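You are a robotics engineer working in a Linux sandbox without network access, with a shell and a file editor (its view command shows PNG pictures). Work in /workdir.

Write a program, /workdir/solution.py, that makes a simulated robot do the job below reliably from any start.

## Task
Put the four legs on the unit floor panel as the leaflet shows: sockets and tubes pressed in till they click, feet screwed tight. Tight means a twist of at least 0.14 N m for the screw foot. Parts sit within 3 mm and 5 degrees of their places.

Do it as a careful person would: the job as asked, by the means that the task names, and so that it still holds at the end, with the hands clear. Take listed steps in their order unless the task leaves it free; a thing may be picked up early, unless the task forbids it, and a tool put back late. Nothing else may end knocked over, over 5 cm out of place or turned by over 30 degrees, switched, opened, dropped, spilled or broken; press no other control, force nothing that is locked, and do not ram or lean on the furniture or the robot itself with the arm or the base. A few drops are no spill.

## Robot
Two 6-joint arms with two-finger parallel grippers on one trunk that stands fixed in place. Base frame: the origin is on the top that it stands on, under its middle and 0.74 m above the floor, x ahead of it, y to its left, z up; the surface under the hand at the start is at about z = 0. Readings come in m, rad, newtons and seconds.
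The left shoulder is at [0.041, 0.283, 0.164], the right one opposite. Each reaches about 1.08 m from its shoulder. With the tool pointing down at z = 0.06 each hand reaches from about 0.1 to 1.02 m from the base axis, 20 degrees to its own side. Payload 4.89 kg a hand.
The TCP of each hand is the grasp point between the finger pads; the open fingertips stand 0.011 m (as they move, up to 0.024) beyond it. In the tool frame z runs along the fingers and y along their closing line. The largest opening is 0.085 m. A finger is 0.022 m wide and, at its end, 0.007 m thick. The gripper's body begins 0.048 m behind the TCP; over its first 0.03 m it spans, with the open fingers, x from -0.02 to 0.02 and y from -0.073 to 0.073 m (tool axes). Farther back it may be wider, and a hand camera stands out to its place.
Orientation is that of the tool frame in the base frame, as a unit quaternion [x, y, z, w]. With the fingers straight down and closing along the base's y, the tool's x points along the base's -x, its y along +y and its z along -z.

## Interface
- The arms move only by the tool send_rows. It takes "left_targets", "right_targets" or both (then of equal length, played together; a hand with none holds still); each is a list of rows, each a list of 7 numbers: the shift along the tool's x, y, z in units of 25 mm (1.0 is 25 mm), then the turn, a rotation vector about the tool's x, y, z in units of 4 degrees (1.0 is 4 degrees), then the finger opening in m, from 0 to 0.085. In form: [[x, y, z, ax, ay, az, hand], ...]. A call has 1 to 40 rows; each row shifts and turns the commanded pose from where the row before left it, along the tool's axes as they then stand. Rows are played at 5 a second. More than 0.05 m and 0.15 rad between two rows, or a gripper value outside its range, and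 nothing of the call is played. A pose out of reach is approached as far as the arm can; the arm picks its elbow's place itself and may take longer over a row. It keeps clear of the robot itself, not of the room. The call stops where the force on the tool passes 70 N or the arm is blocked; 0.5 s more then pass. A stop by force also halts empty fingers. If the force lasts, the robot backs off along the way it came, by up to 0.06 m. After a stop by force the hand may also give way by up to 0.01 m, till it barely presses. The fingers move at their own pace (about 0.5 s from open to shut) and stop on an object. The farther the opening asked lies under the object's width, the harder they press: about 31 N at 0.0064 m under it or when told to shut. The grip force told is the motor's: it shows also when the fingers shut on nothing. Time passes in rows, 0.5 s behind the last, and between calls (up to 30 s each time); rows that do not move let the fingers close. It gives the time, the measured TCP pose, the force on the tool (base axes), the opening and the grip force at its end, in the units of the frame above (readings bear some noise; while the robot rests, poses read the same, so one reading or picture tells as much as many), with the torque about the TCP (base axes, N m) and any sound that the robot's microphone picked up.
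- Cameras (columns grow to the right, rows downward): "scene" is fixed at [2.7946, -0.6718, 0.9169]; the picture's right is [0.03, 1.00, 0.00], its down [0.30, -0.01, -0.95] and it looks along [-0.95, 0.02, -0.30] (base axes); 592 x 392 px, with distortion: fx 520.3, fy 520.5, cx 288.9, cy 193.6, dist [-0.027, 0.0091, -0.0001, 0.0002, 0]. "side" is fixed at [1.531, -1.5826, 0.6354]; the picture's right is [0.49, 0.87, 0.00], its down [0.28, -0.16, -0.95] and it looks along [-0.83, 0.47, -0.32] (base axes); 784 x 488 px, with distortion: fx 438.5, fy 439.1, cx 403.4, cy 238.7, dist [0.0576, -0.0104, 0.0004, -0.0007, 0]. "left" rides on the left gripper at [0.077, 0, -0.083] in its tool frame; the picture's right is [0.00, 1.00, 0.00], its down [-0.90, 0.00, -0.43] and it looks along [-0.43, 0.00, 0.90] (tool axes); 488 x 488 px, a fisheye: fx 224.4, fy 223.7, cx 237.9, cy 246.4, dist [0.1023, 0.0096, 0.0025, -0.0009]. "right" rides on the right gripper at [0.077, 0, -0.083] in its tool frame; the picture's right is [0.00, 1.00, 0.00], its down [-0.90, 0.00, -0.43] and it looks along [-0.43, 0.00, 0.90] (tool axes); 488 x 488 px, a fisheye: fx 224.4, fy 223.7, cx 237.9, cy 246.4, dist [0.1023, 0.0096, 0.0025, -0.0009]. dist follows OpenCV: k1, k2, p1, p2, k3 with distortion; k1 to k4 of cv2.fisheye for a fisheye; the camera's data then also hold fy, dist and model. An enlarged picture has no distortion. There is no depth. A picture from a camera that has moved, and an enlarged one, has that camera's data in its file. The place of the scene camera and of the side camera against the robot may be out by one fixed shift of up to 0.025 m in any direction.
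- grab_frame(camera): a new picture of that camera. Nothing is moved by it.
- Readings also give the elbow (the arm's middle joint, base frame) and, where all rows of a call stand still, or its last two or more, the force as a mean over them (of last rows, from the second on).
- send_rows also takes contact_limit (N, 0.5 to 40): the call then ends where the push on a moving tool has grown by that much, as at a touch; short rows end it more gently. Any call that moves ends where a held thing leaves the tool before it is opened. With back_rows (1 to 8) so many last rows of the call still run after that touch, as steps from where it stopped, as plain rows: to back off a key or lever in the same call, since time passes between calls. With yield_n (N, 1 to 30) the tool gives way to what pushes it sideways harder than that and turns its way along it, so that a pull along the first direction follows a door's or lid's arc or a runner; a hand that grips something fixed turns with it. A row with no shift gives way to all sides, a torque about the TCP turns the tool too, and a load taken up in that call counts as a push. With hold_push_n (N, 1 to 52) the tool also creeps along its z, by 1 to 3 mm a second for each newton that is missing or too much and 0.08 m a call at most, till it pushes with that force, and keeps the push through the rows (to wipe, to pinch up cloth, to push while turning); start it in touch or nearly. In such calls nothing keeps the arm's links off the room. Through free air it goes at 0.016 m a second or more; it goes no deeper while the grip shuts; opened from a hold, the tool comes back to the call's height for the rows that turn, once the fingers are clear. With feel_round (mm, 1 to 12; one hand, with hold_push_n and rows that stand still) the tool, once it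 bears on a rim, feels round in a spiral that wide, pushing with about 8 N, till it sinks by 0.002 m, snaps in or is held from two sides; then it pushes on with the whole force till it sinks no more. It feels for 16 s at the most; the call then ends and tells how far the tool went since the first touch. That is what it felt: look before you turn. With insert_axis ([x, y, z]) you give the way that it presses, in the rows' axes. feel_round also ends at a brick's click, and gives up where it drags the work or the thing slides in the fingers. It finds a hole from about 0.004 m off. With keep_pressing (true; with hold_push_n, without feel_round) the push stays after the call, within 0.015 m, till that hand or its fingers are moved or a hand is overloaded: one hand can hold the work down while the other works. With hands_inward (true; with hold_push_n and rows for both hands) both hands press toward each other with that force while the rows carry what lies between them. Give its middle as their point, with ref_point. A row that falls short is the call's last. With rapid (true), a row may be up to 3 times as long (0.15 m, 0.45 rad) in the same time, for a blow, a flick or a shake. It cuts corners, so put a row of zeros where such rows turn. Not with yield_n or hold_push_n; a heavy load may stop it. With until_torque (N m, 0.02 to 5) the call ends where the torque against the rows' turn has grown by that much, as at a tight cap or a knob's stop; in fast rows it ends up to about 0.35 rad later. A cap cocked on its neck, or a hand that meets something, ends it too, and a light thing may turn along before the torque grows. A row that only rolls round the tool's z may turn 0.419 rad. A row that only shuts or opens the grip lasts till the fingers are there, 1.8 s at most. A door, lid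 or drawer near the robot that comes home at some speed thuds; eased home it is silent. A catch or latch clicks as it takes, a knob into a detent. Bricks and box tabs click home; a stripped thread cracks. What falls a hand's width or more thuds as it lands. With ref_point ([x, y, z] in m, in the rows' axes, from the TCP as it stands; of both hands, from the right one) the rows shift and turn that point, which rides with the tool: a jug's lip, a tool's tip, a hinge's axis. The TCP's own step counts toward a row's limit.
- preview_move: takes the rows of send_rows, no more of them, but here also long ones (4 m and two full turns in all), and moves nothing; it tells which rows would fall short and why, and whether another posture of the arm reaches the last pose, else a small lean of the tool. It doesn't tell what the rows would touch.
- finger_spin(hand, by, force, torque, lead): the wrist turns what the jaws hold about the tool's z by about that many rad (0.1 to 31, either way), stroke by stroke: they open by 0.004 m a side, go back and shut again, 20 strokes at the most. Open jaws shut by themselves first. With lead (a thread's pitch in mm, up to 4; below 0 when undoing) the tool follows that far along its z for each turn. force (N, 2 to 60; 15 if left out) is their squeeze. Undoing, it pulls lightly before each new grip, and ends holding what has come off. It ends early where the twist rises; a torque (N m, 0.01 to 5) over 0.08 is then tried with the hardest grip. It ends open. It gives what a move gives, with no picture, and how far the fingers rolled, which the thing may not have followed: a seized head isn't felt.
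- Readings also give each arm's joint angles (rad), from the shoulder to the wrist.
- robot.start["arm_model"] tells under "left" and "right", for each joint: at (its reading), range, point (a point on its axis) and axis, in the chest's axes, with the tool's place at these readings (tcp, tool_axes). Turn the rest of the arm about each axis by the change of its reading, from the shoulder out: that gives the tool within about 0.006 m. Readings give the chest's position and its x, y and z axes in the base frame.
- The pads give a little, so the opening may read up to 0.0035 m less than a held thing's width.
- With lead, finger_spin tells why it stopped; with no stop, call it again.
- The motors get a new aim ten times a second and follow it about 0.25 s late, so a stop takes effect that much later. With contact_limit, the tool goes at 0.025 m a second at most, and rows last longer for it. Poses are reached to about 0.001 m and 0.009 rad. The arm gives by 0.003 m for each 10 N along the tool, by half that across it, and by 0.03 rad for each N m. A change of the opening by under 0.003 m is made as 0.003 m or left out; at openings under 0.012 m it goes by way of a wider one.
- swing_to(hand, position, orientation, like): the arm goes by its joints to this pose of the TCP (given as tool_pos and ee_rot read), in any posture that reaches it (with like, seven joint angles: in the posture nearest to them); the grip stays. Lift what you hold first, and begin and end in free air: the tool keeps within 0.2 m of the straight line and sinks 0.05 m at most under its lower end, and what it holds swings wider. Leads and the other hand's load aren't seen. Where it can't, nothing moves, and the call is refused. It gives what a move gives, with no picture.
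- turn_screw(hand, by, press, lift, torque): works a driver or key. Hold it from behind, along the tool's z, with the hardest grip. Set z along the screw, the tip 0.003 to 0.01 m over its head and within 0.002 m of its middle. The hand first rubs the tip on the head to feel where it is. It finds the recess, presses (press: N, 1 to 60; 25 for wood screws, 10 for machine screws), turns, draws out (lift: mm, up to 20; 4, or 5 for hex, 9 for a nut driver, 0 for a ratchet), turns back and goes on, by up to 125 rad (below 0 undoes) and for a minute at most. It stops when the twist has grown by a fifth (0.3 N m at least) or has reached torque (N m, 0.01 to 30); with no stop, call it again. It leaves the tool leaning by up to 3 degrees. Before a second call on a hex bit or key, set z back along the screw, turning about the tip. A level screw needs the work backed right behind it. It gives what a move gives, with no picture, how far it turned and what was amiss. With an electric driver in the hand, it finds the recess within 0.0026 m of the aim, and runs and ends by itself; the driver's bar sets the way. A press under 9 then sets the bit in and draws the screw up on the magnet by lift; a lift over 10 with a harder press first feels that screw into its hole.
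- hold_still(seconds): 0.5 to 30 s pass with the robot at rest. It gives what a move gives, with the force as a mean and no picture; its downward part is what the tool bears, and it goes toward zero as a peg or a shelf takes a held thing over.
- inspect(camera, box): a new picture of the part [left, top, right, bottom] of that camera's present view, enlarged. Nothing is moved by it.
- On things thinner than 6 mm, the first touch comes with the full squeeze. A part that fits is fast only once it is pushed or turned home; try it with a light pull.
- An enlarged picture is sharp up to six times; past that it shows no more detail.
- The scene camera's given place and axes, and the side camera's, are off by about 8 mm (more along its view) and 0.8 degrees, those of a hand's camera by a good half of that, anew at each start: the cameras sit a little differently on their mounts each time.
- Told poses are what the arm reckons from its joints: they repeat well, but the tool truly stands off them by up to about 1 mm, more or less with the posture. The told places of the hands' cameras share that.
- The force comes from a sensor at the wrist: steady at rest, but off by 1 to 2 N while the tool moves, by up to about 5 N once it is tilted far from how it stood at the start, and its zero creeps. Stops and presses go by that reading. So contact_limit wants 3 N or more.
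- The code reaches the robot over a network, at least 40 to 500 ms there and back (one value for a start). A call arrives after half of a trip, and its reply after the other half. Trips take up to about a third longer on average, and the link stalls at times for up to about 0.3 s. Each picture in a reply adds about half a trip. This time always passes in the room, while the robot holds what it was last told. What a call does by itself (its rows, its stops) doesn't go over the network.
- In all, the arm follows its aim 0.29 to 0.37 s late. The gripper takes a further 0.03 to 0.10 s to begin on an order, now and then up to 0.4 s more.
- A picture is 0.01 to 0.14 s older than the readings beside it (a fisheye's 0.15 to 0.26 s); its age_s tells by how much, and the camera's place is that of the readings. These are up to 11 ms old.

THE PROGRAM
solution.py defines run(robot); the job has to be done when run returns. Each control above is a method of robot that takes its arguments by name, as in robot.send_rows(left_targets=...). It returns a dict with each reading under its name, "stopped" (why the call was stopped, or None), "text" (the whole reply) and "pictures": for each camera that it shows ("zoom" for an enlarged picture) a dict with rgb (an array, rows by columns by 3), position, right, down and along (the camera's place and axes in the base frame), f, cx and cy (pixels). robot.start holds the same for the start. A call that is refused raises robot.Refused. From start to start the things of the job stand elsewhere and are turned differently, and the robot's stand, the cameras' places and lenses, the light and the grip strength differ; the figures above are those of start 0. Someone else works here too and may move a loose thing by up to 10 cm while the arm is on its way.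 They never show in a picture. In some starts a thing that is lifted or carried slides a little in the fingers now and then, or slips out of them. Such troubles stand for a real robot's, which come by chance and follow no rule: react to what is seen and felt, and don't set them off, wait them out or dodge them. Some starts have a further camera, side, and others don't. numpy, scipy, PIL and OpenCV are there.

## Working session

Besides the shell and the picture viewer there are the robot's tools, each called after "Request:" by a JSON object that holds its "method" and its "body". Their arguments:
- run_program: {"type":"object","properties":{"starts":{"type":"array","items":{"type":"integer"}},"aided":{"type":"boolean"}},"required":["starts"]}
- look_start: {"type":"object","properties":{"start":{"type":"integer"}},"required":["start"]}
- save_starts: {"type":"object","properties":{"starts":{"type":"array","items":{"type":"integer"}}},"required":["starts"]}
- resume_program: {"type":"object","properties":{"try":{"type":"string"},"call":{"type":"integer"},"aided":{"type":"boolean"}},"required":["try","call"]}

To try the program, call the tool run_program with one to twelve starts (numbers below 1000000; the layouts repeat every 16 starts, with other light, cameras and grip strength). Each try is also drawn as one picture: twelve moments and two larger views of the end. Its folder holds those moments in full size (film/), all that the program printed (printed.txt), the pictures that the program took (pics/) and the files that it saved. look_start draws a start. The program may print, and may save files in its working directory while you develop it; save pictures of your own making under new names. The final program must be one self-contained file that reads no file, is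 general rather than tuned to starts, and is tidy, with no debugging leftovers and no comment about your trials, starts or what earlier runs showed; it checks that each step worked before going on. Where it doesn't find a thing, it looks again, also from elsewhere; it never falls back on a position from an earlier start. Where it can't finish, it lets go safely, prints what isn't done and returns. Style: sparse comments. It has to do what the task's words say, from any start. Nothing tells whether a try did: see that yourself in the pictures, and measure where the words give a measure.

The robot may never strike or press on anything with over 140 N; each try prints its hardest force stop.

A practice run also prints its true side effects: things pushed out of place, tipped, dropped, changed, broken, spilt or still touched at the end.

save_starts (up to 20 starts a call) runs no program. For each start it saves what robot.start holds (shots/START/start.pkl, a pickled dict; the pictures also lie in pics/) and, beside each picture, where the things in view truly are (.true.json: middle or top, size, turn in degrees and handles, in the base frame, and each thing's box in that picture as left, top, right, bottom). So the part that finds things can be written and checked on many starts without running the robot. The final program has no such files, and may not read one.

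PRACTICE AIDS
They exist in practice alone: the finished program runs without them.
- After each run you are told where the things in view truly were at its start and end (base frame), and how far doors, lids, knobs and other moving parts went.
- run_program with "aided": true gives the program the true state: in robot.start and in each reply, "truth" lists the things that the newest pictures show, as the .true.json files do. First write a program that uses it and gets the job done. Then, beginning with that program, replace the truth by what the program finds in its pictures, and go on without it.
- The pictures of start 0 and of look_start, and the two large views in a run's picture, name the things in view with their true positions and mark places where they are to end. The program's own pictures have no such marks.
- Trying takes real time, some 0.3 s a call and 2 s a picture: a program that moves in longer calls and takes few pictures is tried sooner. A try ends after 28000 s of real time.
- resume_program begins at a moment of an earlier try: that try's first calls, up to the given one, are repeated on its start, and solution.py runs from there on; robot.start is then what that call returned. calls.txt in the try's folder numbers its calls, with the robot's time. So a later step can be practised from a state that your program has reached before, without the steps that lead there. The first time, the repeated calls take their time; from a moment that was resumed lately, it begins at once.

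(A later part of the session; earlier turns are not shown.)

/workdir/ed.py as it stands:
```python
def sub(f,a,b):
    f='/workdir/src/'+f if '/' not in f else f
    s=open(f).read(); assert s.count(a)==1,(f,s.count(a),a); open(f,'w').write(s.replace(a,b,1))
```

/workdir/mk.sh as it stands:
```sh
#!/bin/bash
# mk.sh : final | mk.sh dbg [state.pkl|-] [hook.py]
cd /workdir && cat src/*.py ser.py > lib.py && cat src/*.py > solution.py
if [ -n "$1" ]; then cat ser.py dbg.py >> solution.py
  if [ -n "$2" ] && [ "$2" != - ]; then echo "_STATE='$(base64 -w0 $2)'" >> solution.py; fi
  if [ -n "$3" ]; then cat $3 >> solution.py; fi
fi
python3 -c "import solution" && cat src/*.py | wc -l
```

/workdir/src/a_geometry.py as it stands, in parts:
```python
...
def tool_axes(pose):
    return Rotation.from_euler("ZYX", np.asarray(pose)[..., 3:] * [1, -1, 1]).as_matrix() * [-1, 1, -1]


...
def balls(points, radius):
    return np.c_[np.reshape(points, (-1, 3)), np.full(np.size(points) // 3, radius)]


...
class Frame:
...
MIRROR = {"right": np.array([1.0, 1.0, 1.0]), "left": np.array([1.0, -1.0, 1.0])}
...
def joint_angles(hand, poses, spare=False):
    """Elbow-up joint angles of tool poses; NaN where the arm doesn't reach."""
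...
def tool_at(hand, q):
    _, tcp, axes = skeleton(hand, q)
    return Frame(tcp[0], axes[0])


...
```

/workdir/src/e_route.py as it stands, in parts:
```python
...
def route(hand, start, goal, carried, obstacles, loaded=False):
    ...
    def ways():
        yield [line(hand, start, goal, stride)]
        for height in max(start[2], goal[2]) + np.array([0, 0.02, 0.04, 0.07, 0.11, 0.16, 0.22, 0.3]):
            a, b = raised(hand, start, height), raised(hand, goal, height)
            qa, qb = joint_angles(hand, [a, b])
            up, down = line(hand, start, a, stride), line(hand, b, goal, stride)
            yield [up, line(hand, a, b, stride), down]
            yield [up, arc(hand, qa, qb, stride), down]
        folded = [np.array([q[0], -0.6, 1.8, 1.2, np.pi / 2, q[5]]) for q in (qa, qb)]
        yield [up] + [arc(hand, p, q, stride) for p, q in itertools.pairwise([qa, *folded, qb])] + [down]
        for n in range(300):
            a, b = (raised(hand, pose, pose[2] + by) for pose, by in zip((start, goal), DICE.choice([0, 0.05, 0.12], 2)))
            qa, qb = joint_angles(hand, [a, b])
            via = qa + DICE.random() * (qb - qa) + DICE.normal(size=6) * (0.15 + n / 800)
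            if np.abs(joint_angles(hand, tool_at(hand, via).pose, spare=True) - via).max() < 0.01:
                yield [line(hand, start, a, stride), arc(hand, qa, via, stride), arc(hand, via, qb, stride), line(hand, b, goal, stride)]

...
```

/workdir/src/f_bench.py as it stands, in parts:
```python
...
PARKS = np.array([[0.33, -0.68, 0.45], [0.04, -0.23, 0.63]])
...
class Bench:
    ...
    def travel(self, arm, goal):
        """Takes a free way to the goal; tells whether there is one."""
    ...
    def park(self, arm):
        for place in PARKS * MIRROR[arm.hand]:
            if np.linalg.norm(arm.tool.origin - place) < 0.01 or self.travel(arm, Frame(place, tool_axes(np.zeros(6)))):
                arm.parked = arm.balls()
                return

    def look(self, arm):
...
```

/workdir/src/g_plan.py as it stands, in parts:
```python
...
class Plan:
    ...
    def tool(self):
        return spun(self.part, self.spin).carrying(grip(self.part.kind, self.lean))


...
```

```bash
cd /workdir; python3 - <<'E'
from ed import sub
sub('e_route.py','''            if np.abs(joint_angles(hand, tool_at(hand, via).pose, spare=True) - via).max() < 0.01:
''','''            if np.isfinite(via).all() and np.abs(joint_angles(hand, tool_at(hand, via).pose, spare=True) - via).max() < 0.01:
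''')
sub('f_bench.py','''        for place in PARKS * MIRROR[arm.hand]:
            if np.linalg.norm(arm.tool.origin - place) < 0.01 or self.travel(arm, Frame(place, tool_axes(np.zeros(6)))):
                arm.parked = arm.balls()
                return
''','''        places = PARKS * MIRROR[arm.hand]
        there = np.linalg.norm(places - arm.tool.origin, axis=1).min() < 0.01
        if there or any(self.travel(arm, Frame(place, tool_axes(np.zeros(6)))) for place in places):
            arm.parked = arm.balls()
''')
E
./mk.sh dbg; tail -n 12 runs/011_start29/printed.txt | cut -c1-250; tail -n 22 runs/011_start29/calls.txt | cut -c1-200; grep -l -i 'thud' runs/*/printed.txt
```

```text
1385
send_rows ! t=198.2 p=[0.4991, 0.0477, 0.0979] z=[-0.0114 -0.0091] F=[-0.7, -0.2, 1.3] T=[0.01, 0.03, -0.01] w=0.0319 g=26.5 q7=1.253 stop=stopped in row 5 (left hand): it sank and bears again, or is held from two sides; the commanded pose is now the
leg tube 2 err [-2.1  2.5] t 220.1 [[0.509, 0.178, 0.009]]
send_rows ! t=231.5 p=[0.3746, 0.1847, 0.098] z=[ 0.0034 -0.0029] F=[0.2, -0.3, 1.2] T=[0.1, -0.05, -0.07] w=0.0319 g=26.2 q7=1.072 stop=stopped in row 5 (left hand): it sank and bears again, or is held from two sides; the commanded pose is now the m
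leg tube 3 err [ 0.1 -4.3] t 251.6 [[0.506, 0.18, 0.009]]
send_rows ! t=269.5 p=[0.5148, 0.3067, 0.1219] z=[ 0.0059 -0.0192] F=[2.0, -6.6, 7.3] T=[-0.32, -0.21, -0.01] w=0.0319 g=26.8 q7=0.74 stop=None ['the left tool went since the first touch: [-0.0047, 0.0004, -0.0005]']
screw foot 0 err [0.1 0.5] t 290.6 [[0.508, 0.174, 0.009]]
send_rows ! t=310.9 p=[0.6422, 0.1713, 0.1595] z=[-0.0011 -0.0026] F=[-7.1, 2.2, 8.0] T=[-0.08, -0.04, -0.01] w=0.054 g=26.4 q7=0.969 stop=None ['the left tool went since the first touch: [0.0042, 0.0046, -0.0003]']
screw foot 2 err [-2.5  2.3] t 331.5 [[0.512, 0.179, 0.009]]
send_rows ! t=338.9 p=[0.38, 0.1867, 0.1603] z=[ 0.0046 -0.0111] F=[-0.2, 0.5, 1.0] T=[-0.09, -0.05, -0.01] w=0.054 g=26.9 q7=1.068 stop=stopped in row 5 (left hand): it sank and bears again, or is held from two sides; the commanded pose is now the m
screw foot 3 err [ 1.4 -4.1] t 358.8 [[0.512, 0.18, 0.009]]
send_rows ! t=371.5 p=[0.5276, 0.3058, 0.1164] z=[-0.0008  0.0018] F=[-0.2, -0.2, -0.1] T=[0.02, -0.03, -0.03] w=0.054 g=27.0 q7=0.744 stop=None []
..........................................................................................................................................................................................................................................................
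138 329.0 s send_rows
139 330.1 s send_rows
140 330.1 s grab_frame
141 331.5 s send_rows
142 338.9 s send_rows
143 340.2 s send_rows
144 341.7 s send_rows
145 342.8 s send_rows
146 345.9 s send_rows
147 345.9 s grab_frame
148 347.5 s send_rows
149 349.3 s send_rows
150 350.8 s send_rows
151 353.5 s send_rows
152 356.3 s send_rows
153 357.4 s send_rows
154 357.5 s grab_frame
155 358.8 s send_rows
156 371.5 s send_rows
157 372.8 s send_rows
158 374.6 s send_rows
159 378.5 s send_rows
runs/010_start109/printed.txt
```

```bash
cd /workdir; cut -c1-250 runs/011_start29/printed.txt | head -n 16; grep -i -B3 -A3 thud runs/010_start109/printed.txt | cut -c1-300; ls runs
```

```text
{'stopped': None, 'text': 'right hand would fall short: row 2 (row 2: joint 3 at its end (1 is at the shoulder); short by 0.265 m and 0.0 rad; no clear posture reaches the last pose from here)', 'right hand would fall short': 'row 2 (row 2: joint 3 a
{'stopped': None, 'text': 'every row is in reach', 'every row is in reach': ''}
leg socket 0 err [-0.2 -0.4] t 26.1 [[0.513, 0.179, 0.009]]
send_rows ! t=44.6 p=[0.6391, 0.1792, 0.0495] z=[ 0.0045 -0.0003] F=[4.3, -4.4, 7.5] T=[0.02, -0.12, 0.02] w=0.042 g=26.4 q7=0.97 stop=None ['the left tool went since the first touch: [-0.0055, -0.0016, 0.0]']
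leg socket 1 err [2.  1.4] t 65.5 [[0.509, 0.18, 0.009]]
send_rows ! t=71.0 p=[0.5004, 0.0488, 0.0482] z=[-0.0066 -0.0049] F=[-0.3, -1.1, 1.9] T=[0.04, -0.02, 0.0] w=0.042 g=26.4 q7=1.246 stop=stopped in row 5 (left hand): it sank and bears again, or is held from two sides; the commanded pose is now the me
leg socket 2 err [-1.9  2.8] t 93.9 [[0.509, 0.18, 0.009]]
send_rows ! t=101.4 p=[0.3772, 0.1807, 0.0479] z=[-0.0003 -0.0045] F=[-0.3, -0.5, 1.4] T=[0.06, -0.03, 0.01] w=0.042 g=27.1 q7=1.086 stop=stopped in row 5 (left hand): it sank and bears again, or is held from two sides; the commanded pose is now the 
leg socket 3 err [ 0.7 -4. ] t 123.3 [[0.509, 0.18, 0.009]]
send_rows ! t=129.0 p=[0.5157, 0.3098, 0.0484] z=[-0.0026  0.0011] F=[-0.4, 0.3, 1.3] T=[-0.03, -0.07, -0.02] w=0.042 g=26.5 q7=0.735 stop=stopped in row 5 (left hand): it sank and bears again, or is held from two sides; the commanded pose is now the
leg tube 0 err [-0.5 -0.3] t 150.2 [[0.509, 0.18, 0.009]]
send_rows ! t=169.2 p=[0.6344, 0.1785, 0.1004] z=[ 0.2739 -0.1421] F=[1.5, -5.5, 6.8] T=[-0.42, -0.31, -0.01] w=0.0319 g=26.5 q7=-0.281 stop=None ['the left tool went since the first touch: [-0.0055, -0.0002, 0.0001]']
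leg tube 1 err [2.1 1. ] t 191.8 [[0.51, 0.178, 0.009]]
send_rows ! t=198.2 p=[0.4991, 0.0477, 0.0979] z=[-0.0114 -0.0091] F=[-0.7, -0.2, 1.3] T=[0.01, 0.03, -0.01] w=0.0319 g=26.5 q7=1.253 stop=stopped in row 5 (left hand): it sank and bears again, or is held from two sides; the commanded pose is now the
leg tube 2 err [-2.1  2.5] t 220.1 [[0.509, 0.178, 0.009]]
send_rows ! t=231.5 p=[0.3746, 0.1847, 0.098] z=[ 0.0034 -0.0029] F=[0.2, -0.3, 1.2] T=[0.1, -0.05, -0.07] w=0.0319 g=26.2 q7=1.072 stop=stopped in row 5 (left hand): it sank and bears again, or is held from two sides; the commanded pose is now the m
leg tube 0 w 0.0321 0.0321 g 41.9 slip [ 0.4 -0.1  0.2] tilt 0 t 154.9
NO SNAP 0.1224 [0.646  0.1814 0.1221]
   NEW leg tube [0.644, 0.181, 0.075] 145.0 0 t 173.9
send_rows [0.5082 0.0493 0.185 ] t=184.0 p=[0.4617, 0.3354, 0.2287] z=[-0.006  0.004] F=[0.3, 0.6, 0.0] T=[-0.1, 0.05, -0.02] w=0.0 g=33.4 q7=0.661 stop=stopped in row 5 (left hand): the held thing left the tool; the commanded pose is now the measured one ['heard: thud']
   NEW leg tube [0.449, 0.396, 0.06] 93.0 3 t 184.0
leg tube 1 w 0.0321 0.0 g 41.5 slip [-34.   49.9 144.6] tilt 3 t 184.0
LOST [{'name': 'leg tube', 'centre': [0.644, 0.181, 0.075], 'size': [0.032, 0.03, 0.1], 'yaw': 145.0, 'tilt': 0, 'foot_top_z': [0.025, 0.125]}, {'name': 'leg tube', 'centre': [0.449, 0.396, 0.06], 'size': [0.032, 0.03, 0.1], 'yaw': 93.0, 'tilt': 3, 'foot_top_z': [0.009, 0.111]}, {'name': 'leg tube',
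002_start11
003_start0
005_start13
006_start13
007_start13
008_start13
008_start15
008_start29
008_start31
008_start45
008_start47
008_start61
008_start63
008_start77
008_start79
008_start93
008_start95
009_start29
010_start109
010_start15
010_start31
010_start45
010_start47
010_start61
010_start63
010_start77
010_start79
010_start93
011_start29
012_start29
013_start0
013_start11
013_start13
013_start2
013_start24
013_start9
014_start13
014_start24
015_start100
015_start103
015_start105
015_start107
015_start110
015_start111
015_start96
015_start98
016_start17
016_start45
017_start0
017_start45
018_start45
019_start45
020_start0
020_start14
020_start2
020_start6
021_start14
021_start2
021_start6
021_start8
022_start17
022_start19
022_start20
022_start21
022_start23
022_start29
```

Request:
{"method": "run_program", "body": {"starts": [109,35,36,25,27,28], "aided": true}}

```text
start 109: the program ran to its end; ended at 1031 s after 512 calls; force stops 0; side effects: none; picture: runs/023_start109/film.png
truly, at the start (base frame, m): unit floor panel middle [0.513, 0.179, 0.009], turned 134.0 degrees; leg socket middle [0.728, -0.082, 0.032], turned 138.0 degrees; leg tube middle [0.856, 0.058, 0.059], turned 138.0 degrees; screw foot middle [0.305, 0.331, 0.037], turned 134.0 degrees; leg socket middle [0.654, -0.015, 0.032], turned 138.0 degrees; leg tube middle [0.441, 0.464, 0.059], turned 134.0 degrees; screw foot middle [0.236, 0.403, 0.037], turned 134.0 degrees; leg socket middle [0.79, -0.014, 0.032], turned 138.0 degrees; leg tube middle [0.782, 0.126, 0.059], turned 138.0 degrees; screw foot middle [0.371, 0.395, 0.037], turned 134.0 degrees; leg socket middle [0.716, 0.053, 0.032], turned 138.0 degrees; leg tube middle [0.372, 0.535, 0.059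], turned 134.0 degrees; screw foot middle [0.301, 0.467, 0.037], turned 134.0 degrees
truly, at the end (base frame, m): unit floor panel middle [0.518, 0.179, 0.009], turned 133.0 degrees; leg socket middle [0.509, 0.047, 0.027], turned 152.0 degrees; leg tube middle [0.509, 0.047, 0.074], turned 94.0 degrees; screw foot middle [0.387, 0.179, 0.116], turned 113.0 degrees; leg socket middle [0.387, 0.179, 0.027], turned 166.0 degrees; leg tube middle [0.387, 0.179, 0.074], turned 89.0 degrees; screw foot middle [0.509, 0.047, 0.116], turned 172.0 degrees; leg socket middle [0.649, 0.177, 0.027], turned 148.0 degrees; leg tube middle [0.649, 0.177, 0.074], turned 132.0 degrees; screw foot middle [0.649, 0.177, 0.116], turned 114.0 degrees; leg socket middle [0.526, 0.309, 0.027], turned 152.0 degrees; leg tube middle [0.526, 0.309, 0.074], turned 89.0 degrees; screw foot middle [0.526, 0.309, 0.116], turned 96.0 degrees
truly, parts that move: brown spares box left lid wing turns from 90 (shut) to 0 (open) degrees: 0 at the start, 0 to 0 on the way, 0 at the end
8 p=[0.3861 0.1792 0.1487] F=[ 4.  -1.4  1. ] Tz=0.05 w=0.0537  
[323 650s]    l hold=4 unti=0.08 p=[0.3844 0.1788 0.1442] F=[-3.6  3.8  7.2] Tz=0.03 w=0.0532  
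[331 671s]    l hold=4 unti=0.08 p=[0.3851 0.1793 0.14  ] F=[-0.3  0.6  3.9] Tz=0.03 w=0.0529  
[339 690s]    l hold=4 unti=0.08 p=[0.3848 0.1798 0.1368] F=[0.9 0.3 0.1] Tz=-0.13 w=0.0537 the torque grew by the amount asked; 
[356 707s] stroke tight Tz=0.23
[360 715s]    l cont=4 p=[0.3847 0.1798 0.1646] F=[-0.1  1.   0.9] Tz=0.01 w=0.0205 the force on the tool changed by as  
[361 716s] feel_height 0.1420
[361 716s] pick foot [0.3027 0.467  0.037 ] left spin 45 lean -15 hole 1 cost 0.42
[371 736s] hold err [ 0.5 -0.2  0.1] 
[374 742s]    l cont=5 p=[0.5282 0.3098 0.1786] F=[-1.1  0.6 -0.3] Tz=0.02 w=0.054 the force on the tool changed by as  
[375 744s]    l hold=8 p=[0.5277 0.3096 0.1637] F=[0.2 0.2 0.6] Tz=0.01 w=0.054  
[377 746s] screw hole 1
[386 774s]    l hold=4 unti=0.08 p=[0.5252 0.3098 0.1484] F=[-3.   2.8  4. ] Tz=0.02 w=0.0532  
[394 799s]    l hold=4 unti=0.08 p=[0.5257 0.3095 0.1444] F=[-0.8  0.8  3. ] Tz=0.02 w=0.0537  
[402 821s]    l hold=4 unti=0.08 p=[0.525  0.3094 0.1402] F=[-3.6  1.5  3.4] Tz=0.03 w=0.0537  
[410 842s]    l hold=4 unti=0.08 p=[0.5254 0.3095 0.1371] F=[0.3 1.7 0.9] Tz=-0.09 w=0.0529 the torque grew by the amount asked; 
[433 865s] stroke tight Tz=0.18
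[437 873s]    l cont=4 p=[0.5254 0.3096 0.1647] F=[0.1 0.3 1.9] Tz=0.0 w=0.0205 the force on the tool changed by as  
[438 874s] feel_height 0.1421
[438 874s] pick foot [0.2368 0.4023 0.037 ] left spin 0 lean -25 hole 3 cost 1.26
[449 896s] hold err [1.2 0.7 0.1] 
[452 903s]    l cont=5 p=[0.5133 0.051  0.1632] F=[1.  0.9 0.2] Tz=0.0 w=0.054 the force on the tool changed by as  
[454 906s] screw hole 3
[463 932s]    l hold=4 unti=0.08 p=[0.511  0.0468 0.1491] F=[ 3.1 -1.4  4. ] Tz=0.01 w=0.0532  
[471 951s]    l hold=4 unti=0.08 p=[0.5093 0.047  0.1445] F=[-4.1 -1.3  3. ] Tz=0.02 w=0.0532  
[479 976s]    l hold=4 unti=0.08 p=[0.5097 0.0471 0.1405] F=[-0.5 -0.1  6. ] Tz=0.03 w=0.0537  
[487 995s]    l hold=4 unti=0.08 p=[0.5093 0.0473 0.1366] F=[0.6 0.6 0.9] Tz=-0.14 w=0.0537 the torque grew by the amount asked; 
[504 1012s] stroke tight Tz=0.22
[508 1020s]    l cont=4 p=[0.5096 0.0473 0.1647] F=[0.8 0.1 1.9] Tz=-0.01 w=0.0197 the force on the tool changed by as  
[509 1021s] feel_height 0.1421
[511 1026s]    l cont=10 p=[0.5093 0.0476 0.2561] F=[0.3 0.6 0.1] Tz=-0.01 w=0.0416  
[512 1031s] >> done
[512 1031s] end

start 35: the program ran to its end; ended at 1140 s after 518 calls; force stops 0; side effects: none; picture: runs/023_start35/film.png
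truly, at the start (base frame, m): unit floor panel middle [0.512, -0.099, 0.009], turned 137.0 degrees; leg socket middle [0.735, -0.37, 0.032], turned 137.0 degrees; leg tube middle [0.866, -0.231, 0.059], turned 137.0 degrees; screw foot middle [0.293, 0.06, 0.037], turned 135.0 degrees; leg socket middle [0.663, -0.301, 0.032], turned 137.0 degrees; leg tube middle [0.428, 0.194, 0.059], turned 135.0 degrees; screw foot middle [0.223, 0.131, 0.037], turned 135.0 degrees; leg socket middle [0.799, -0.303, 0.032], turned 137.0 degrees; leg tube middle [0.793, -0.163, 0.059], turned 137.0 degrees; screw foot middle [0.359, 0.125, 0.037], turned 135.0 degrees; leg socket middle [0.726, -0.234, 0.032], turned 137.0 degrees; leg tube middle [0.357, 0.265, 0.059], turned 135.0 degrees; screw foot middle [0.288, 0.196, 0.037], turned 135.0 degrees; unit floor leaflet middle [0.301, -0.331, 0.133], turned 120.0 degrees; unit floor parts board middle [0.329, 0.166, 0.023], turned 135.0 degrees; unit floor parts board middle [0.768, -0.263, 0.013], turned 137.0 degrees
truly, at the end (base frame, m): unit floor panel middle [0.509, -0.103, 0.009], turned 136.0 degrees; leg socket middle [0.508, -0.235, 0.027], turned 136.0 degrees; leg tube middle [0.639, -0.097, 0.074], turned 120.0 degrees; screw foot middle [0.508, -0.235, 0.116], turned 141.0 degrees; leg socket middle [0.378, -0.111, 0.027], turned 166.0 degrees; leg tube middle [0.509, 0.027, 0.074], turned 119.0 degrees; screw foot middle [0.378, -0.111, 0.116], turned 129.0 degrees; leg socket middle [0.639, -0.097, 0.027], turned 151.0 degrees; leg tube middle [0.508, -0.235, 0.074], turned 121.0 degrees; screw foot middle [0.639, -0.097, 0.116], turned 112.0 degrees; leg socket middle [0.509, 0.027, 0.027], turned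 167.0 degrees; leg tube middle [0.378, -0.111, 0.074], turned 90.0 degrees; screw foot middle [0.509, 0.027, 0.116], turned 125.0 degrees
truly, parts that move: brown spares box left lid wing turns from 90 (shut) to 0 (open) degrees: 0 at the start, 0 to 0 on the way, 0 at the end; brown spares box tuck flap turns from 90 (shut) to 0 (open) degrees: -0 at the start, -0 to -0 on the way, -0 at the end
unti=0.08 p=[ 0.378  -0.1094  0.1483] F=[-0.7  0.3  5.3] Tz=0.03 w=0.0534  
[314 705s]    l hold=4 unti=0.08 p=[ 0.3783 -0.1095  0.1437] F=[-0.9 -0.1  4.3] Tz=0.03 w=0.053  
[322 730s]    l hold=4 unti=0.08 p=[ 0.3787 -0.1095  0.1395] F=[-0.2 -1.4  2.5] Tz=0.0 w=0.053  
[330 751s]    l hold=4 unti=0.08 p=[ 0.3786 -0.1096  0.1364] F=[ 0.  -0.7  1.1] Tz=-0.1 w=0.0534 the torque grew by the amount asked; 
[353 779s] stroke tight Tz=0.22
[357 788s]    l cont=4 p=[ 0.3784 -0.1095  0.1649] F=[-0.7 -0.8  1.9] Tz=-0.04 w=0.0203 the force on the tool changed by as  
[358 789s] feel_height 0.1423
[358 789s] pick foot [0.3577 0.1252 0.037 ] left spin 0 lean -0 hole 0 cost 0.28
[369 813s] hold err [-1.3 -0.1  0.4] 
[372 821s]    l cont=5 p=[ 0.6386 -0.0935  0.1604] F=[-0.1 -0.5 -0.8] Tz=-0.02 w=0.0538 the force on the tool changed by as  
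[374 824s] screw hole 0
[383 852s]    l hold=4 unti=0.08 p=[ 0.6397 -0.095   0.1491] F=[2.2 2.5 5.2] Tz=0.01 w=0.053  
[391 877s]    l hold=4 unti=0.08 p=[ 0.6392 -0.0951  0.1444] F=[-1.4  1.5  3.9] Tz=0.01 w=0.053  
[399 897s]    l hold=4 unti=0.08 p=[ 0.639  -0.095   0.1401] F=[-0.5 -0.8  3.4] Tz=0.02 w=0.0534  
[407 918s]    l hold=4 unti=0.08 p=[ 0.6396 -0.0948  0.1366] F=[0.5 0.2 1.1] Tz=-0.13 w=0.0534 the torque grew by the amount asked; 
[427 942s] stroke tight Tz=0.19
[431 952s]    l cont=4 p=[ 0.6396 -0.095   0.1647] F=[-1.3 -0.6  1.6] Tz=0.01 w=0.0203 the force on the tool changed by as  
[432 953s] feel_height 0.1421
[432 953s] pick foot [0.2928 0.0599 0.037 ] left spin 315 lean -0 hole 3 cost 0.27
[443 976s] hold err [-0.4  0.2  0. ] 
[446 985s]    l cont=5 p=[ 0.5076 -0.2334  0.159 ] F=[-0.5  0.   1.3] Tz=-0.02 w=0.0538 the force on the tool changed by as  
[448 988s] screw hole 3
[457 1013s]    l hold=4 unti=0.08 p=[ 0.5096 -0.2348  0.1489] F=[ 2.3 -1.2  2.9] Tz=-0.01 w=0.053  
[465 1037s]    l hold=4 unti=0.08 p=[ 0.5083 -0.2349  0.145 ] F=[-0.6  0.4  3. ] Tz=0.03 w=0.0534  
[476 1062s]    l hold=4 unti=0.08 p=[ 0.5082 -0.235   0.1408] F=[-0.7 -0.6  2.7] Tz=0.02 w=0.0534  
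[484 1086s]    l hold=4 unti=0.08 p=[ 0.508  -0.2352  0.1374] F=[-0.3 -0.4  1.3] Tz=-0.13 w=0.053 the torque grew by the amount asked; 
[510 1118s] stroke tight Tz=0.2
[514 1127s]    l cont=4 p=[ 0.5082 -0.2352  0.165 ] F=[-0.8 -0.7  2. ] Tz=-0.01 w=0.0199 the force on the tool changed by as  
[515 1128s] feel_height 0.1424
[517 1133s]    l cont=10 p=[ 0.5079 -0.2351  0.2556] F=[-0.2 -0.4  0. ] Tz=-0.06 w=0.0421  
[518 1140s] >> done
[518 1140s] end

start 36: the program ran to its end; ended at 1046 s after 517 calls; force stops 0; side effects: none; picture: runs/023_start36/film.png
truly, at the start (base frame, m): unit floor panel middle [0.55, -0.032, 0.009], turned 133.0 degrees; leg socket middle [0.74, -0.376, 0.032], turned 133.0 degrees; leg tube middle [0.878, -0.246, 0.059], turned 133.0 degrees; screw foot middle [0.286, 0.068, 0.037], turned 133.0 degrees; leg socket middle [0.671, -0.304, 0.032], turned 133.0 degrees; leg tube middle [0.425, 0.197, 0.059], turned 133.0 degrees; screw foot middle [0.218, 0.141, 0.037], turned 133.0 degrees; leg socket middle [0.807, -0.313, 0.032], turned 133.0 degrees; leg tube middle [0.809, -0.173, 0.059], turned 133.0 degrees; screw foot middle [0.353, 0.131, 0.037], turned 133.0 degrees; leg socket middle [0.738, -0.241, 0.032], turned 133.0 degrees; leg tube middle [0.357, 0.271, 0.059], turned 133.0 degrees; screw foot middle [0.285, 0.204, 0.037], turned 133.0 degrees; unit floor parts board middle [0.778, -0.271, 0.013], turned 133.0 degrees; unit floor leaflet middle [0.297, -0.318, 0.133], turned 120.0 degrees
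truly, at the end (base frame, m): unit floor panel middle [0.552, -0.038, 0.009], turned 131.0 degrees; leg socket middle [0.539, -0.169, 0.027], turned 161.0 degrees; leg tube middle [0.682, -0.044, 0.074], turned 162.0 degrees; screw foot middle [0.539, -0.169, 0.116], turned 138.0 degrees; leg socket middle [0.42, -0.033, 0.027], turned 163.0 degrees; leg tube middle [0.42, -0.033, 0.074], turned 99.0 degrees; screw foot middle [0.42, -0.033, 0.116], turned 137.0 degrees; leg socket middle [0.682, -0.044, 0.027], turned 147.0 degrees; leg tube middle [0.539, -0.169, 0.074], turned 116.0 degrees; screw foot middle [0.682, -0.044, 0.116], turned 141.0 degrees; leg socket middle [0.564, 0.091, 0.027], turned 159.0 degrees; leg tube middle [0.564, 0.091, 0.074], turned 117.0 degrees; screw foot middle [0.564, 0.091, 0.116], turned 142.0 degrees
truly, parts that move: brown spares box left lid wing turns from 90 (shut) to 0 (open) degrees: 0 at the start, 0 to 0 on the way, 0 at the end; brown spares box tuck flap turns from 90 (shut) to 0 (open) degrees: -0 at the start, -0 to -0 on the way, -0 at the end
2 641s]    l hold=4 unti=0.08 p=[0.5627 0.0941 0.149 ] F=[2.6 2.7 5. ] Tz=0.03 w=0.0536  
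[320 664s]    l hold=4 unti=0.08 p=[0.5606 0.0933 0.1441] F=[-4.6  1.7  3.4] Tz=0.05 w=0.0536  
[331 690s]    l hold=4 unti=0.08 p=[0.5615 0.094  0.14  ] F=[-0.3  3.1  2.6] Tz=0.03 w=0.0531  
[339 711s]    l hold=4 unti=0.08 p=[0.5609 0.0941 0.1365] F=[0.  0.1 1.3] Tz=-0.07 w=0.0527 the torque grew by the amount asked; 
[359 730s] stroke tight Tz=0.22
[363 738s]    l cont=4 p=[0.5613 0.094  0.1644] F=[-0.5  0.3  2. ] Tz=0.02 w=0.0195 the force on the tool changed by as  
[364 740s] feel_height 0.1418
[364 740s] pick foot [0.2863 0.0675 0.037 ] left spin 345 lean -0 hole 3 cost 0.26
[375 760s] hold err [-0.2  0.1 -0. ] 
[378 767s]    l cont=5 p=[ 0.5384 -0.1675  0.1594] F=[-0.1  0.1  0.9] Tz=0.01 w=0.0531 the force on the tool changed by as  
[380 769s] screw hole 3
[389 791s]    l hold=4 unti=0.08 p=[ 0.5417 -0.1675  0.1479] F=[ 2.2 -0.8  2.3] Tz=0.04 w=0.0527  
[397 814s]    l hold=4 unti=0.08 p=[ 0.5405 -0.1681  0.1437] F=[-0.3  0.5  5.3] Tz=0.04 w=0.0536  
[405 837s]    l hold=4 unti=0.08 p=[ 0.5405 -0.1679  0.1389] F=[-0.1  0.4  4.6] Tz=0.04 w=0.0536  
[413 856s]    l hold=4 unti=0.08 p=[ 0.5403 -0.1682  0.1364] F=[0.3 0.1 1.3] Tz=-0.08 w=0.0531 the torque grew by the amount asked; 
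[436 878s] stroke tight Tz=0.25
[440 886s]    l cont=4 p=[ 0.5402 -0.1679  0.1643] F=[-0.3 -0.1  1.1] Tz=0.01 w=0.0199 the force on the tool changed by as  
[441 887s] feel_height 0.1417
[441 887s] pick foot [0.3535 0.1302 0.037 ] left spin 330 lean -0 hole 0 cost 0.28
[451 906s] hold err [ 0.8 -0.1 -0. ] 
[454 912s]    l cont=5 p=[ 0.6822 -0.0428  0.16  ] F=[0.6 0.4 1.1] Tz=0.01 w=0.0536 the force on the tool changed by as  
[456 915s] screw hole 0
[465 940s]    l hold=4 unti=0.08 p=[ 0.6832 -0.0445  0.1483] F=[ 3.3 -1.2  4. ] Tz=0.04 w=0.0536  
[473 966s]    l hold=4 unti=0.08 p=[ 0.6818 -0.0448  0.1437] F=[-0.4  1.   3.7] Tz=0.05 w=0.0536  
[481 987s]    l hold=4 unti=0.08 p=[ 0.6818 -0.0448  0.1394] F=[-0.4  0.   4.6] Tz=0.04 w=0.0527  
[489 1007s]    l hold=4 unti=0.08 p=[ 0.6819 -0.0445  0.1361] F=[ 0.5 -1.   0.9] Tz=-0.08 w=0.0531 the torque grew by the amount asked; 
[509 1026s] stroke tight Tz=0.23
[513 1035s]    l cont=4 p=[ 0.6822 -0.0445  0.1646] F=[-0.5 -0.2  1.6] Tz=0.03 w=0.0204 the force on the tool changed by as  
[514 1036s] feel_height 0.1420
[516 1040s]    l cont=10 p=[ 0.6818 -0.0441  0.2547] F=[-0.2  0.  -0.2] Tz=0.0 w=0.0424  
[517 1046s] >> done
[517 1046s] end

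start 25: the program ran to its end; ended at 1008 s after 503 calls; force stops 0; side effects: none; picture: runs/023_start25/film.png
truly, at the start (base frame, m): unit floor panel middle [0.521, 0.14, 0.009], turned 140.0 degrees; leg socket middle [0.743, -0.184, 0.032], turned 129.0 degrees; leg tube middle [0.89, -0.064, 0.059], turned 129.0 degrees; screw foot middle [0.289, 0.279, 0.037], turned 131.0 degrees; leg socket middle [0.679, -0.107, 0.032], turned 129.0 degrees; leg tube middle [0.432, 0.404, 0.059], turned 131.0 degrees; screw foot middle [0.223, 0.355, 0.037], turned 131.0 degrees; leg socket middle [0.814, -0.126, 0.032], turned 129.0 degrees; leg tube middle [0.826, 0.014, 0.059], turned 129.0 degrees; screw foot middle [0.358, 0.34, 0.037], turned 131.0 degrees; leg socket middle [0.75, -0.049, 0.032], turned 129.0 degrees; leg tube middle [0.366, 0.48, 0.059], turned 131.0 degrees; screw foot middle [0.292, 0.415, 0.037], turned 131.0 degrees; unit floor leaflet middle [0.29, -0.118, 0.133], turned 152.0 degrees; unit floor parts board middle [0.788, -0.082, 0.013], turned 129.0 degrees
truly, at the end (base frame, m): unit floor panel middle [0.523, 0.143, 0.009], turned 139.0 degrees; leg socket middle [0.527, 0.012, 0.027], turned 143.0 degrees; leg tube middle [0.527, 0.012, 0.074], turned 142.0 degrees; screw foot middle [0.652, 0.155, 0.116], turned 126.0 degrees; leg socket middle [0.392, 0.13, 0.027], turned 128.0 degrees; leg tube middle [0.392, 0.13, 0.074], turned 85.0 degrees; screw foot middle [0.392, 0.13, 0.116], turned 108.0 degrees; leg socket middle [0.652, 0.155, 0.027], turned 157.0 degrees; leg tube middle [0.652, 0.155, 0.074], turned 128.0 degrees; screw foot middle [0.527, 0.012, 0.116], turned 118.0 degrees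; leg socket middle [0.517, 0.273, 0.027], turned 143.0 degrees; leg tube middle [0.517, 0.273, 0.074], turned 85.0 degrees; screw foot middle [0.517, 0.273, 0.116], turned 109.0 degrees
truly, parts that move: brown spares box left lid wing turns from 90 (shut) to 0 (open) degrees: 0 at the start, 0 to 0 on the way, 0 at the end; brown spares box tuck flap turns from 90 (shut) to 0 (open) degrees: -0 at the start, -0 to -0 on the way, -0 at the end
e force on the tool changed by as  
[293 588s] screw hole 1
[302 614s]    l hold=4 unti=0.08 p=[0.5142 0.2723 0.1475] F=[2.4 3.  3.2] Tz=0.05 w=0.0536  
[310 634s]    l hold=4 unti=0.08 p=[0.5145 0.2726 0.1436] F=[0.2 2.5 3.1] Tz=0.05 w=0.0528  
[318 653s]    l hold=4 unti=0.08 p=[0.5134 0.272  0.1397] F=[-1.5  0.7  0.8] Tz=0.04 w=0.0532  
[326 674s]    l hold=4 unti=0.08 p=[0.5136 0.2719 0.1374] F=[0.1 0.  1.1] Tz=-0.07 w=0.0536 the torque grew by the amount asked; 
[346 693s] stroke tight Tz=0.25
[350 701s]    l cont=4 p=[0.5136 0.2716 0.1644] F=[ 0.  -0.7  1.6] Tz=0.04 w=0.0196 the force on the tool changed by as  
[351 702s] feel_height 0.1418
[351 702s] pick foot [0.2882 0.2801 0.037 ] left spin 0 lean -15 hole 0 cost 0.57
[361 722s] hold err [ 0.7  0.1 -0.7] 
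[364 729s]    l cont=5 p=[0.6539 0.1544 0.1616] F=[0.  0.2 1.8] Tz=0.03 w=0.0536 the force on the tool changed by as  
[366 732s] screw hole 0
[375 754s]    l hold=4 unti=0.08 p=[0.6526 0.1555 0.1484] F=[4.6 0.3 2.5] Tz=0.07 w=0.0528  
[383 777s]    l hold=4 unti=0.08 p=[0.6512 0.1543 0.1442] F=[-0.5 -3.5  3.6] Tz=0.07 w=0.0536  
[391 797s]    l hold=4 unti=0.08 p=[0.6516 0.1544 0.1404] F=[0.6 0.  3.5] Tz=0.07 w=0.0536  
[399 816s]    l hold=4 unti=0.08 p=[0.652  0.1544 0.1377] F=[1.2 0.7 1.5] Tz=-0.05 w=0.0536 the torque grew by the amount asked; 
[419 836s] stroke tight Tz=0.23
[423 844s]    l cont=4 p=[0.6518 0.1545 0.164 ] F=[0.1 0.8 1.2] Tz=0.03 w=0.0199 the force on the tool changed by as  
[424 845s] feel_height 0.1414
[424 845s] pick foot [0.2221 0.3552 0.037 ] left spin 345 lean -25 hole 2 cost 0.94
[434 864s] hold err [ 0.6 -1.4 -0.7] 
[437 871s]    l cont=5 p=[0.3948 0.1251 0.1662] F=[1.1 1.3 2.2] Tz=0.12 w=0.0528 the force on the tool changed by as  
[439 874s] screw hole 2
[448 902s]    l hold=4 unti=0.08 p=[0.3914 0.1303 0.148 ] F=[0.2 0.2 3.5] Tz=0.06 w=0.0528  
[456 925s]    l hold=4 unti=0.08 p=[0.3913 0.1304 0.1442] F=[-0.4 -0.2  3.8] Tz=0.08 w=0.0536  
[464 946s]    l hold=4 unti=0.08 p=[0.3914 0.1304 0.1412] F=[0.  0.6 3.3] Tz=0.07 w=0.0536  
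[472 967s]    l hold=4 unti=0.08 p=[0.3913 0.1306 0.1388] F=[-0.7  0.4  0.5] Tz=-0.05 w=0.0532 the torque grew by the amount asked; 
[495 990s] stroke tight Tz=0.21
[499 998s]    l cont=4 p=[0.3915 0.1306 0.1641] F=[ 0.  -1.2  1.9] Tz=0.03 w=0.0203 the force on the tool changed by as  
[500 999s] feel_height 0.1415
[502 1004s]    l cont=10 p=[0.3901 0.1311 0.2579] F=[ 0.2 -0.7  0.8] Tz=0.02 w=0.0423  
[503 1008s] >> done
[503 1008s] end

start 27: the program ran to its end; ended at 398 s after 192 calls; force stops 0; side effects: none; picture: runs/023_start27/film.png
truly, at the start (base frame, m): unit floor panel middle [0.759, -0.231, 0.009], turned 81.0 degrees; leg socket middle [0.707, -0.627, 0.032], turned 91.0 degrees; leg tube middle [0.897, -0.623, 0.059], turned 91.0 degrees; screw foot middle [0.707, 0.027, 0.037], turned 87.0 degrees; leg socket middle [0.705, -0.527, 0.032], turned 91.0 degrees; leg tube middle [0.897, 0.015, 0.059], turned 87.0 degrees; screw foot middle [0.713, 0.126, 0.037], turned 87.0 degrees; leg socket middle [0.799, -0.625, 0.032], turned 91.0 degrees; leg tube middle [0.895, -0.523, 0.059], turned 91.0 degrees; screw foot middle [0.799, 0.021, 0.037], turned 87.0 degrees; leg socket middle [0.797, -0.525, 0.032], turned 91.0 degrees; leg tube middle [0.903, 0.115, 0.059], turned 87.0 degrees; screw foot middle [0.805, 0.121, 0.037], turned 87.0 degrees; unit floor parts board middle [0.81, 0.071, 0.023], turned 87.0 degrees; brown spares box left lid wing middle [0.46, 0.409, 0.002], turned to 0.0 degrees (shut 90.0, open 0.0); brown spares box tuck flap middle [0.34, 0.318, 0.002], turned to -0.0 degrees (shut 90.0, open 0.0)
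truly, at the end (base frame, m): unit floor panel middle [0.76, -0.233, 0.009], turned 81.0 degrees; leg socket middle [0.651, -0.307, 0.027], turned 121.0 degrees; leg tube middle [0.838, -0.337, 0.074], turned 107.0 degrees; screw foot middle [0.707, 0.027, 0.037], turned 87.0 degrees; leg socket middle [0.679, -0.129, 0.027], turned 123.0 degrees; leg tube middle [0.897, 0.015, 0.059], turned 87.0 degrees; screw foot middle [0.713, 0.126, 0.037], turned 87.0 degrees; leg socket middle [0.838, -0.337, 0.027], turned 121.0 degrees; leg tube middle [0.651, -0.307, 0.074], turned 107.0 degrees; screw foot middle [0.799, 0.021, 0.037], turned 87.0 degrees; leg socket middle [0.867, -0.159, 0.027], turned 122.0 degrees; leg tube middle [0.903, 0.115, 0.059], turned 87.0 degrees; screw foot middle [0.805, 0.121, 0.037], turned 87.0 degrees
truly, parts that move: brown spares box left lid wing turns from 90 (shut) to 0 (open) degrees: 0 at the start, 0 to 0 on the way, 0 at the end; brown spares box tuck flap turns from 90 (shut) to 0 (open) degrees: -0 at the start, -0 to -0 on the way, -0 at the end
 -0 hole 0 cost 0.33
[122 248s] hold err [-0.7 -0.9 -0.6] 
[125 254s]    r cont=5 p=[ 0.68   -0.1303  0.0584] F=[ 0.1 -0.3  0.7] Tz=-0.01 w=0.04 the force on the tool changed by as  
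[126 256s]    r hold=8 p=[ 0.6797 -0.13    0.0502] F=[-1.   1.1  1. ] Tz=0.0 w=0.04  
[127 258s]    r hold=24 p=[ 0.6794 -0.1297  0.0482] F=[-9.5  1.4 23.4] Tz=0.12 w=0.04  ['heard: snap']
[129 262s] pick socket [ 0.7961 -0.5277  0.032 ] right spin 345 lean -0 hole 3 cost 0.35
[139 283s] hold err [-0.1 -1.6  0.5] 
[142 290s]    r cont=5 p=[ 0.867  -0.1606  0.0496] F=[ 0.3 -0.1  1.7] Tz=0.0 w=0.04 the force on the tool changed by as  
[143 292s]    r hold=24 p=[ 0.8666 -0.1602  0.0482] F=[-6.8 -1.3 23. ] Tz=-0.02 w=0.04  ['heard: snap']
[145 296s] pick tube [ 0.8946 -0.5262  0.059 ] right spin 345 lean -0 hole 1 cost 0.29
[155 319s] hold err [-0.8 -0.5  0.1] 
[158 327s]    r cont=5 p=[ 0.6509 -0.3081  0.0996] F=[-0.1  0.8  1.5] Tz=0.01 w=0.0304 the force on the tool changed by as  
[159 329s]    r hold=24 p=[ 0.6509 -0.3078  0.0981] F=[-5.5  3.1 23.6] Tz=-0.01 w=0.0304  ['heard: snap']
[161 333s] pick tube [ 0.8964 -0.6258  0.059 ] right spin 345 lean -0 hole 2 cost 0.38
[172 354s] hold err [-0.1 -0.9 -0.6] 
[175 362s]    r cont=5 p=[ 0.8379 -0.3387  0.0996] F=[0.2 0.7 1.4] Tz=0.0 w=0.0304 the force on the tool changed by as  
[176 364s]    r hold=24 p=[ 0.838  -0.3381  0.098 ] F=[-5.1  2.8 24.1] Tz=-0.03 w=0.0304  ['heard: snap']
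[178 368s] pick tube [0.8994 0.0163 0.059 ] right spin 30 lean 15 hole 3 cost 0.97
[184 382s] >> the right arm didn't get there: the right upper arm leant on something, up to 42 N
[185 383s] >> the right arm didn't get there: the right upper arm leant on something, up to 39 N
[186 385s] >> the right arm didn't get there: the right upper arm leant on something, up to 39 N
[187 386s] >> the right arm didn't get there: the right upper arm leant on something, up to 36 N
[188 387s] >> the right arm didn't get there: the right upper arm leant on something, up to 36 N
[189 389s] >> the right arm didn't get there: the right upper arm leant on something, up to 36 N
[190 390s] >> the right arm didn't get there: the right upper arm leant on something, up to 36 N
[191 392s] >> the right arm didn't get there: the right upper arm leant on something, up to 36 N
[192 398s] >> the right arm didn't get there: the right upper arm leant on something, up to 36 N
[192 398s] >> ['legs without their tube: 2', 'legs without their foot: 4', 'feet not tight: 4']
[192 398s] end

start 28: the program ran to its end; ended at 981 s after 512 calls; force stops 0; side effects: none; picture: runs/023_start28/film.png
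truly, at the start (base frame, m): unit floor panel middle [0.507, -0.05, 0.009], turned 137.0 degrees; leg socket middle [0.695, -0.338, 0.032], turned 132.0 degrees; leg tube middle [0.836, -0.211, 0.059], turned 132.0 degrees; screw foot middle [0.284, 0.081, 0.037], turned 136.0 degrees; leg socket middle [0.628, -0.264, 0.032], turned 132.0 degrees; leg tube middle [0.416, 0.218, 0.059], turned 136.0 degrees; screw foot middle [0.212, 0.151, 0.037], turned 136.0 degrees; leg socket middle [0.764, -0.276, 0.032], turned 132.0 degrees; leg tube middle [0.77, -0.137, 0.059], turned 132.0 degrees; screw foot middle [0.348, 0.148, 0.037], turned 136.0 degrees; leg socket middle [0.697, -0.202, 0.032], turned 132.0 degrees; leg tube middle [0.344, 0.287, 0.059], turned 136.0 degrees; screw foot middle [0.276, 0.217, 0.037], turned 136.0 degrees; unit floor leaflet middle [0.263, -0.3, 0.133], turned 140.0 degrees; unit floor parts board middle [0.318, 0.188, 0.023], turned 136.0 degrees
truly, at the end (base frame, m): unit floor panel middle [0.502, -0.052, 0.009], turned 137.0 degrees; leg socket middle [0.502, -0.184, 0.027], turned 133.0 degrees; leg tube middle [0.502, -0.184, 0.074], turned 117.0 degrees; screw foot middle [0.502, -0.184, 0.116], turned 144.0 degrees; leg socket middle [0.37, -0.061, 0.027], turned 132.0 degrees; leg tube middle [0.5, 0.078, 0.074], turned 120.0 degrees; screw foot middle [0.37, -0.061, 0.116], turned 129.0 degrees; leg socket middle [0.632, -0.044, 0.027], turned 148.0 degrees; leg tube middle [0.632, -0.044, 0.074], turned 132.0 degrees; screw foot middle [0.632, -0.044, 0.116], turned 130.0 degrees; leg socket middle [0.5, 0.078, 0.027], turned 147.0 degrees; leg tube middle [0.37, -0.061, 0.074], turned 92.0 degrees; screw foot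 middle [0.5, 0.078, 0.116], turned 130.0 degrees
truly, parts that move: brown spares box left lid wing turns from 90 (shut) to 0 (open) degrees: 0 at the start, 0 to 0 on the way, 0 at the end; brown spares box tuck flap turns from 90 (shut) to 0 (open) degrees: -0 at the start, -0 to -0 on the way, -0 at the end
6s]    l hold=4 unti=0.08 p=[ 0.3716 -0.0603  0.1491] F=[-0.3  0.9  4.8] Tz=0.01 w=0.0536  
[311 611s]    l hold=4 unti=0.08 p=[ 0.3729 -0.0608  0.145 ] F=[ 2.1 -0.3  5.2] Tz=0.02 w=0.0532  
[319 631s]    l hold=4 unti=0.08 p=[ 0.3718 -0.0605  0.1397] F=[-0.4  1.2  3.8] Tz=0.03 w=0.0532  
[327 649s]    l hold=4 unti=0.08 p=[ 0.3716 -0.0601  0.1367] F=[0.3 0.  0.9] Tz=-0.12 w=0.0536 the torque grew by the amount asked; 
[347 666s] stroke tight Tz=0.23
[351 674s]    l cont=4 p=[ 0.3715 -0.06    0.1644] F=[-0.5 -0.5  1.4] Tz=0.0 w=0.0204 the force on the tool changed by as  
[352 676s] feel_height 0.1418
[352 676s] pick foot [0.3475 0.1466 0.037 ] left spin 0 lean -0 hole 0 cost 0.25
[363 696s] hold err [-1.2 -0.4 -0.3] 
[366 704s]    l cont=5 p=[ 0.6311 -0.0423  0.1593] F=[0.2 0.1 0.9] Tz=-0.02 w=0.054 the force on the tool changed by as  
[368 706s] screw hole 0
[377 732s]    l hold=4 unti=0.08 p=[ 0.6329 -0.0433  0.1487] F=[4.1 1.8 4.3] Tz=0.03 w=0.0532  
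[385 751s]    l hold=4 unti=0.08 p=[ 0.6321 -0.0438  0.1441] F=[ 0.3 -0.6  3.2] Tz=0.02 w=0.0532  
[393 773s]    l hold=4 unti=0.08 p=[ 0.6322 -0.0437  0.1405] F=[-0.2 -0.1  3.5] Tz=0.02 w=0.0536  
[401 792s]    l hold=4 unti=0.08 p=[ 0.6323 -0.0436  0.1375] F=[-0.3  0.2  0.7] Tz=-0.13 w=0.0536 the torque grew by the amount asked; 
[418 807s] stroke tight Tz=0.18
[422 815s]    l cont=4 p=[ 0.6324 -0.0433  0.1646] F=[ 0.5 -0.4  0.8] Tz=0.0 w=0.0196 the force on the tool changed by as  
[423 816s] feel_height 0.1420
[423 816s] pick foot [0.284  0.0803 0.037 ] left spin 315 lean -0 hole 3 cost 0.24
[434 836s] hold err [-0.5  0.8 -0.5] 
[437 843s]    l cont=5 p=[ 0.5024 -0.182   0.1603] F=[ 0.5 -0.9  1.2] Tz=0.0 w=0.054 the force on the tool changed by as  
[439 846s] screw hole 3
[448 868s]    l hold=4 unti=0.08 p=[ 0.5043 -0.1835  0.1482] F=[ 2.7 -1.4  2.7] Tz=0.03 w=0.0532  
[456 890s]    l hold=4 unti=0.08 p=[ 0.5029 -0.1837  0.1445] F=[ 0.4 -0.4  4. ] Tz=0.04 w=0.0536  
[464 912s]    l hold=4 unti=0.08 p=[ 0.5026 -0.1835  0.1398] F=[0.4 0.5 2.5] Tz=0.05 w=0.0536  
[484 943s]    l hold=4 unti=0.08 p=[ 0.5023 -0.1838  0.1364] F=[ 0.7 -0.4  1.3] Tz=-0.11 w=0.0536 the torque grew by the amount asked; 
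[504 961s] stroke tight Tz=0.24
[508 970s]    l cont=4 p=[ 0.5025 -0.1841  0.1647] F=[ 0.6 -0.5  0.9] Tz=0.01 w=0.0196 the force on the tool changed by as  
[509 970s] feel_height 0.1421
[511 975s]    l cont=10 p=[ 0.502  -0.183   0.2554] F=[ 0.4 -0.3 -0.8] Tz=-0.02 w=0.0416  
[512 981s] >> done
[512 981s] end
```

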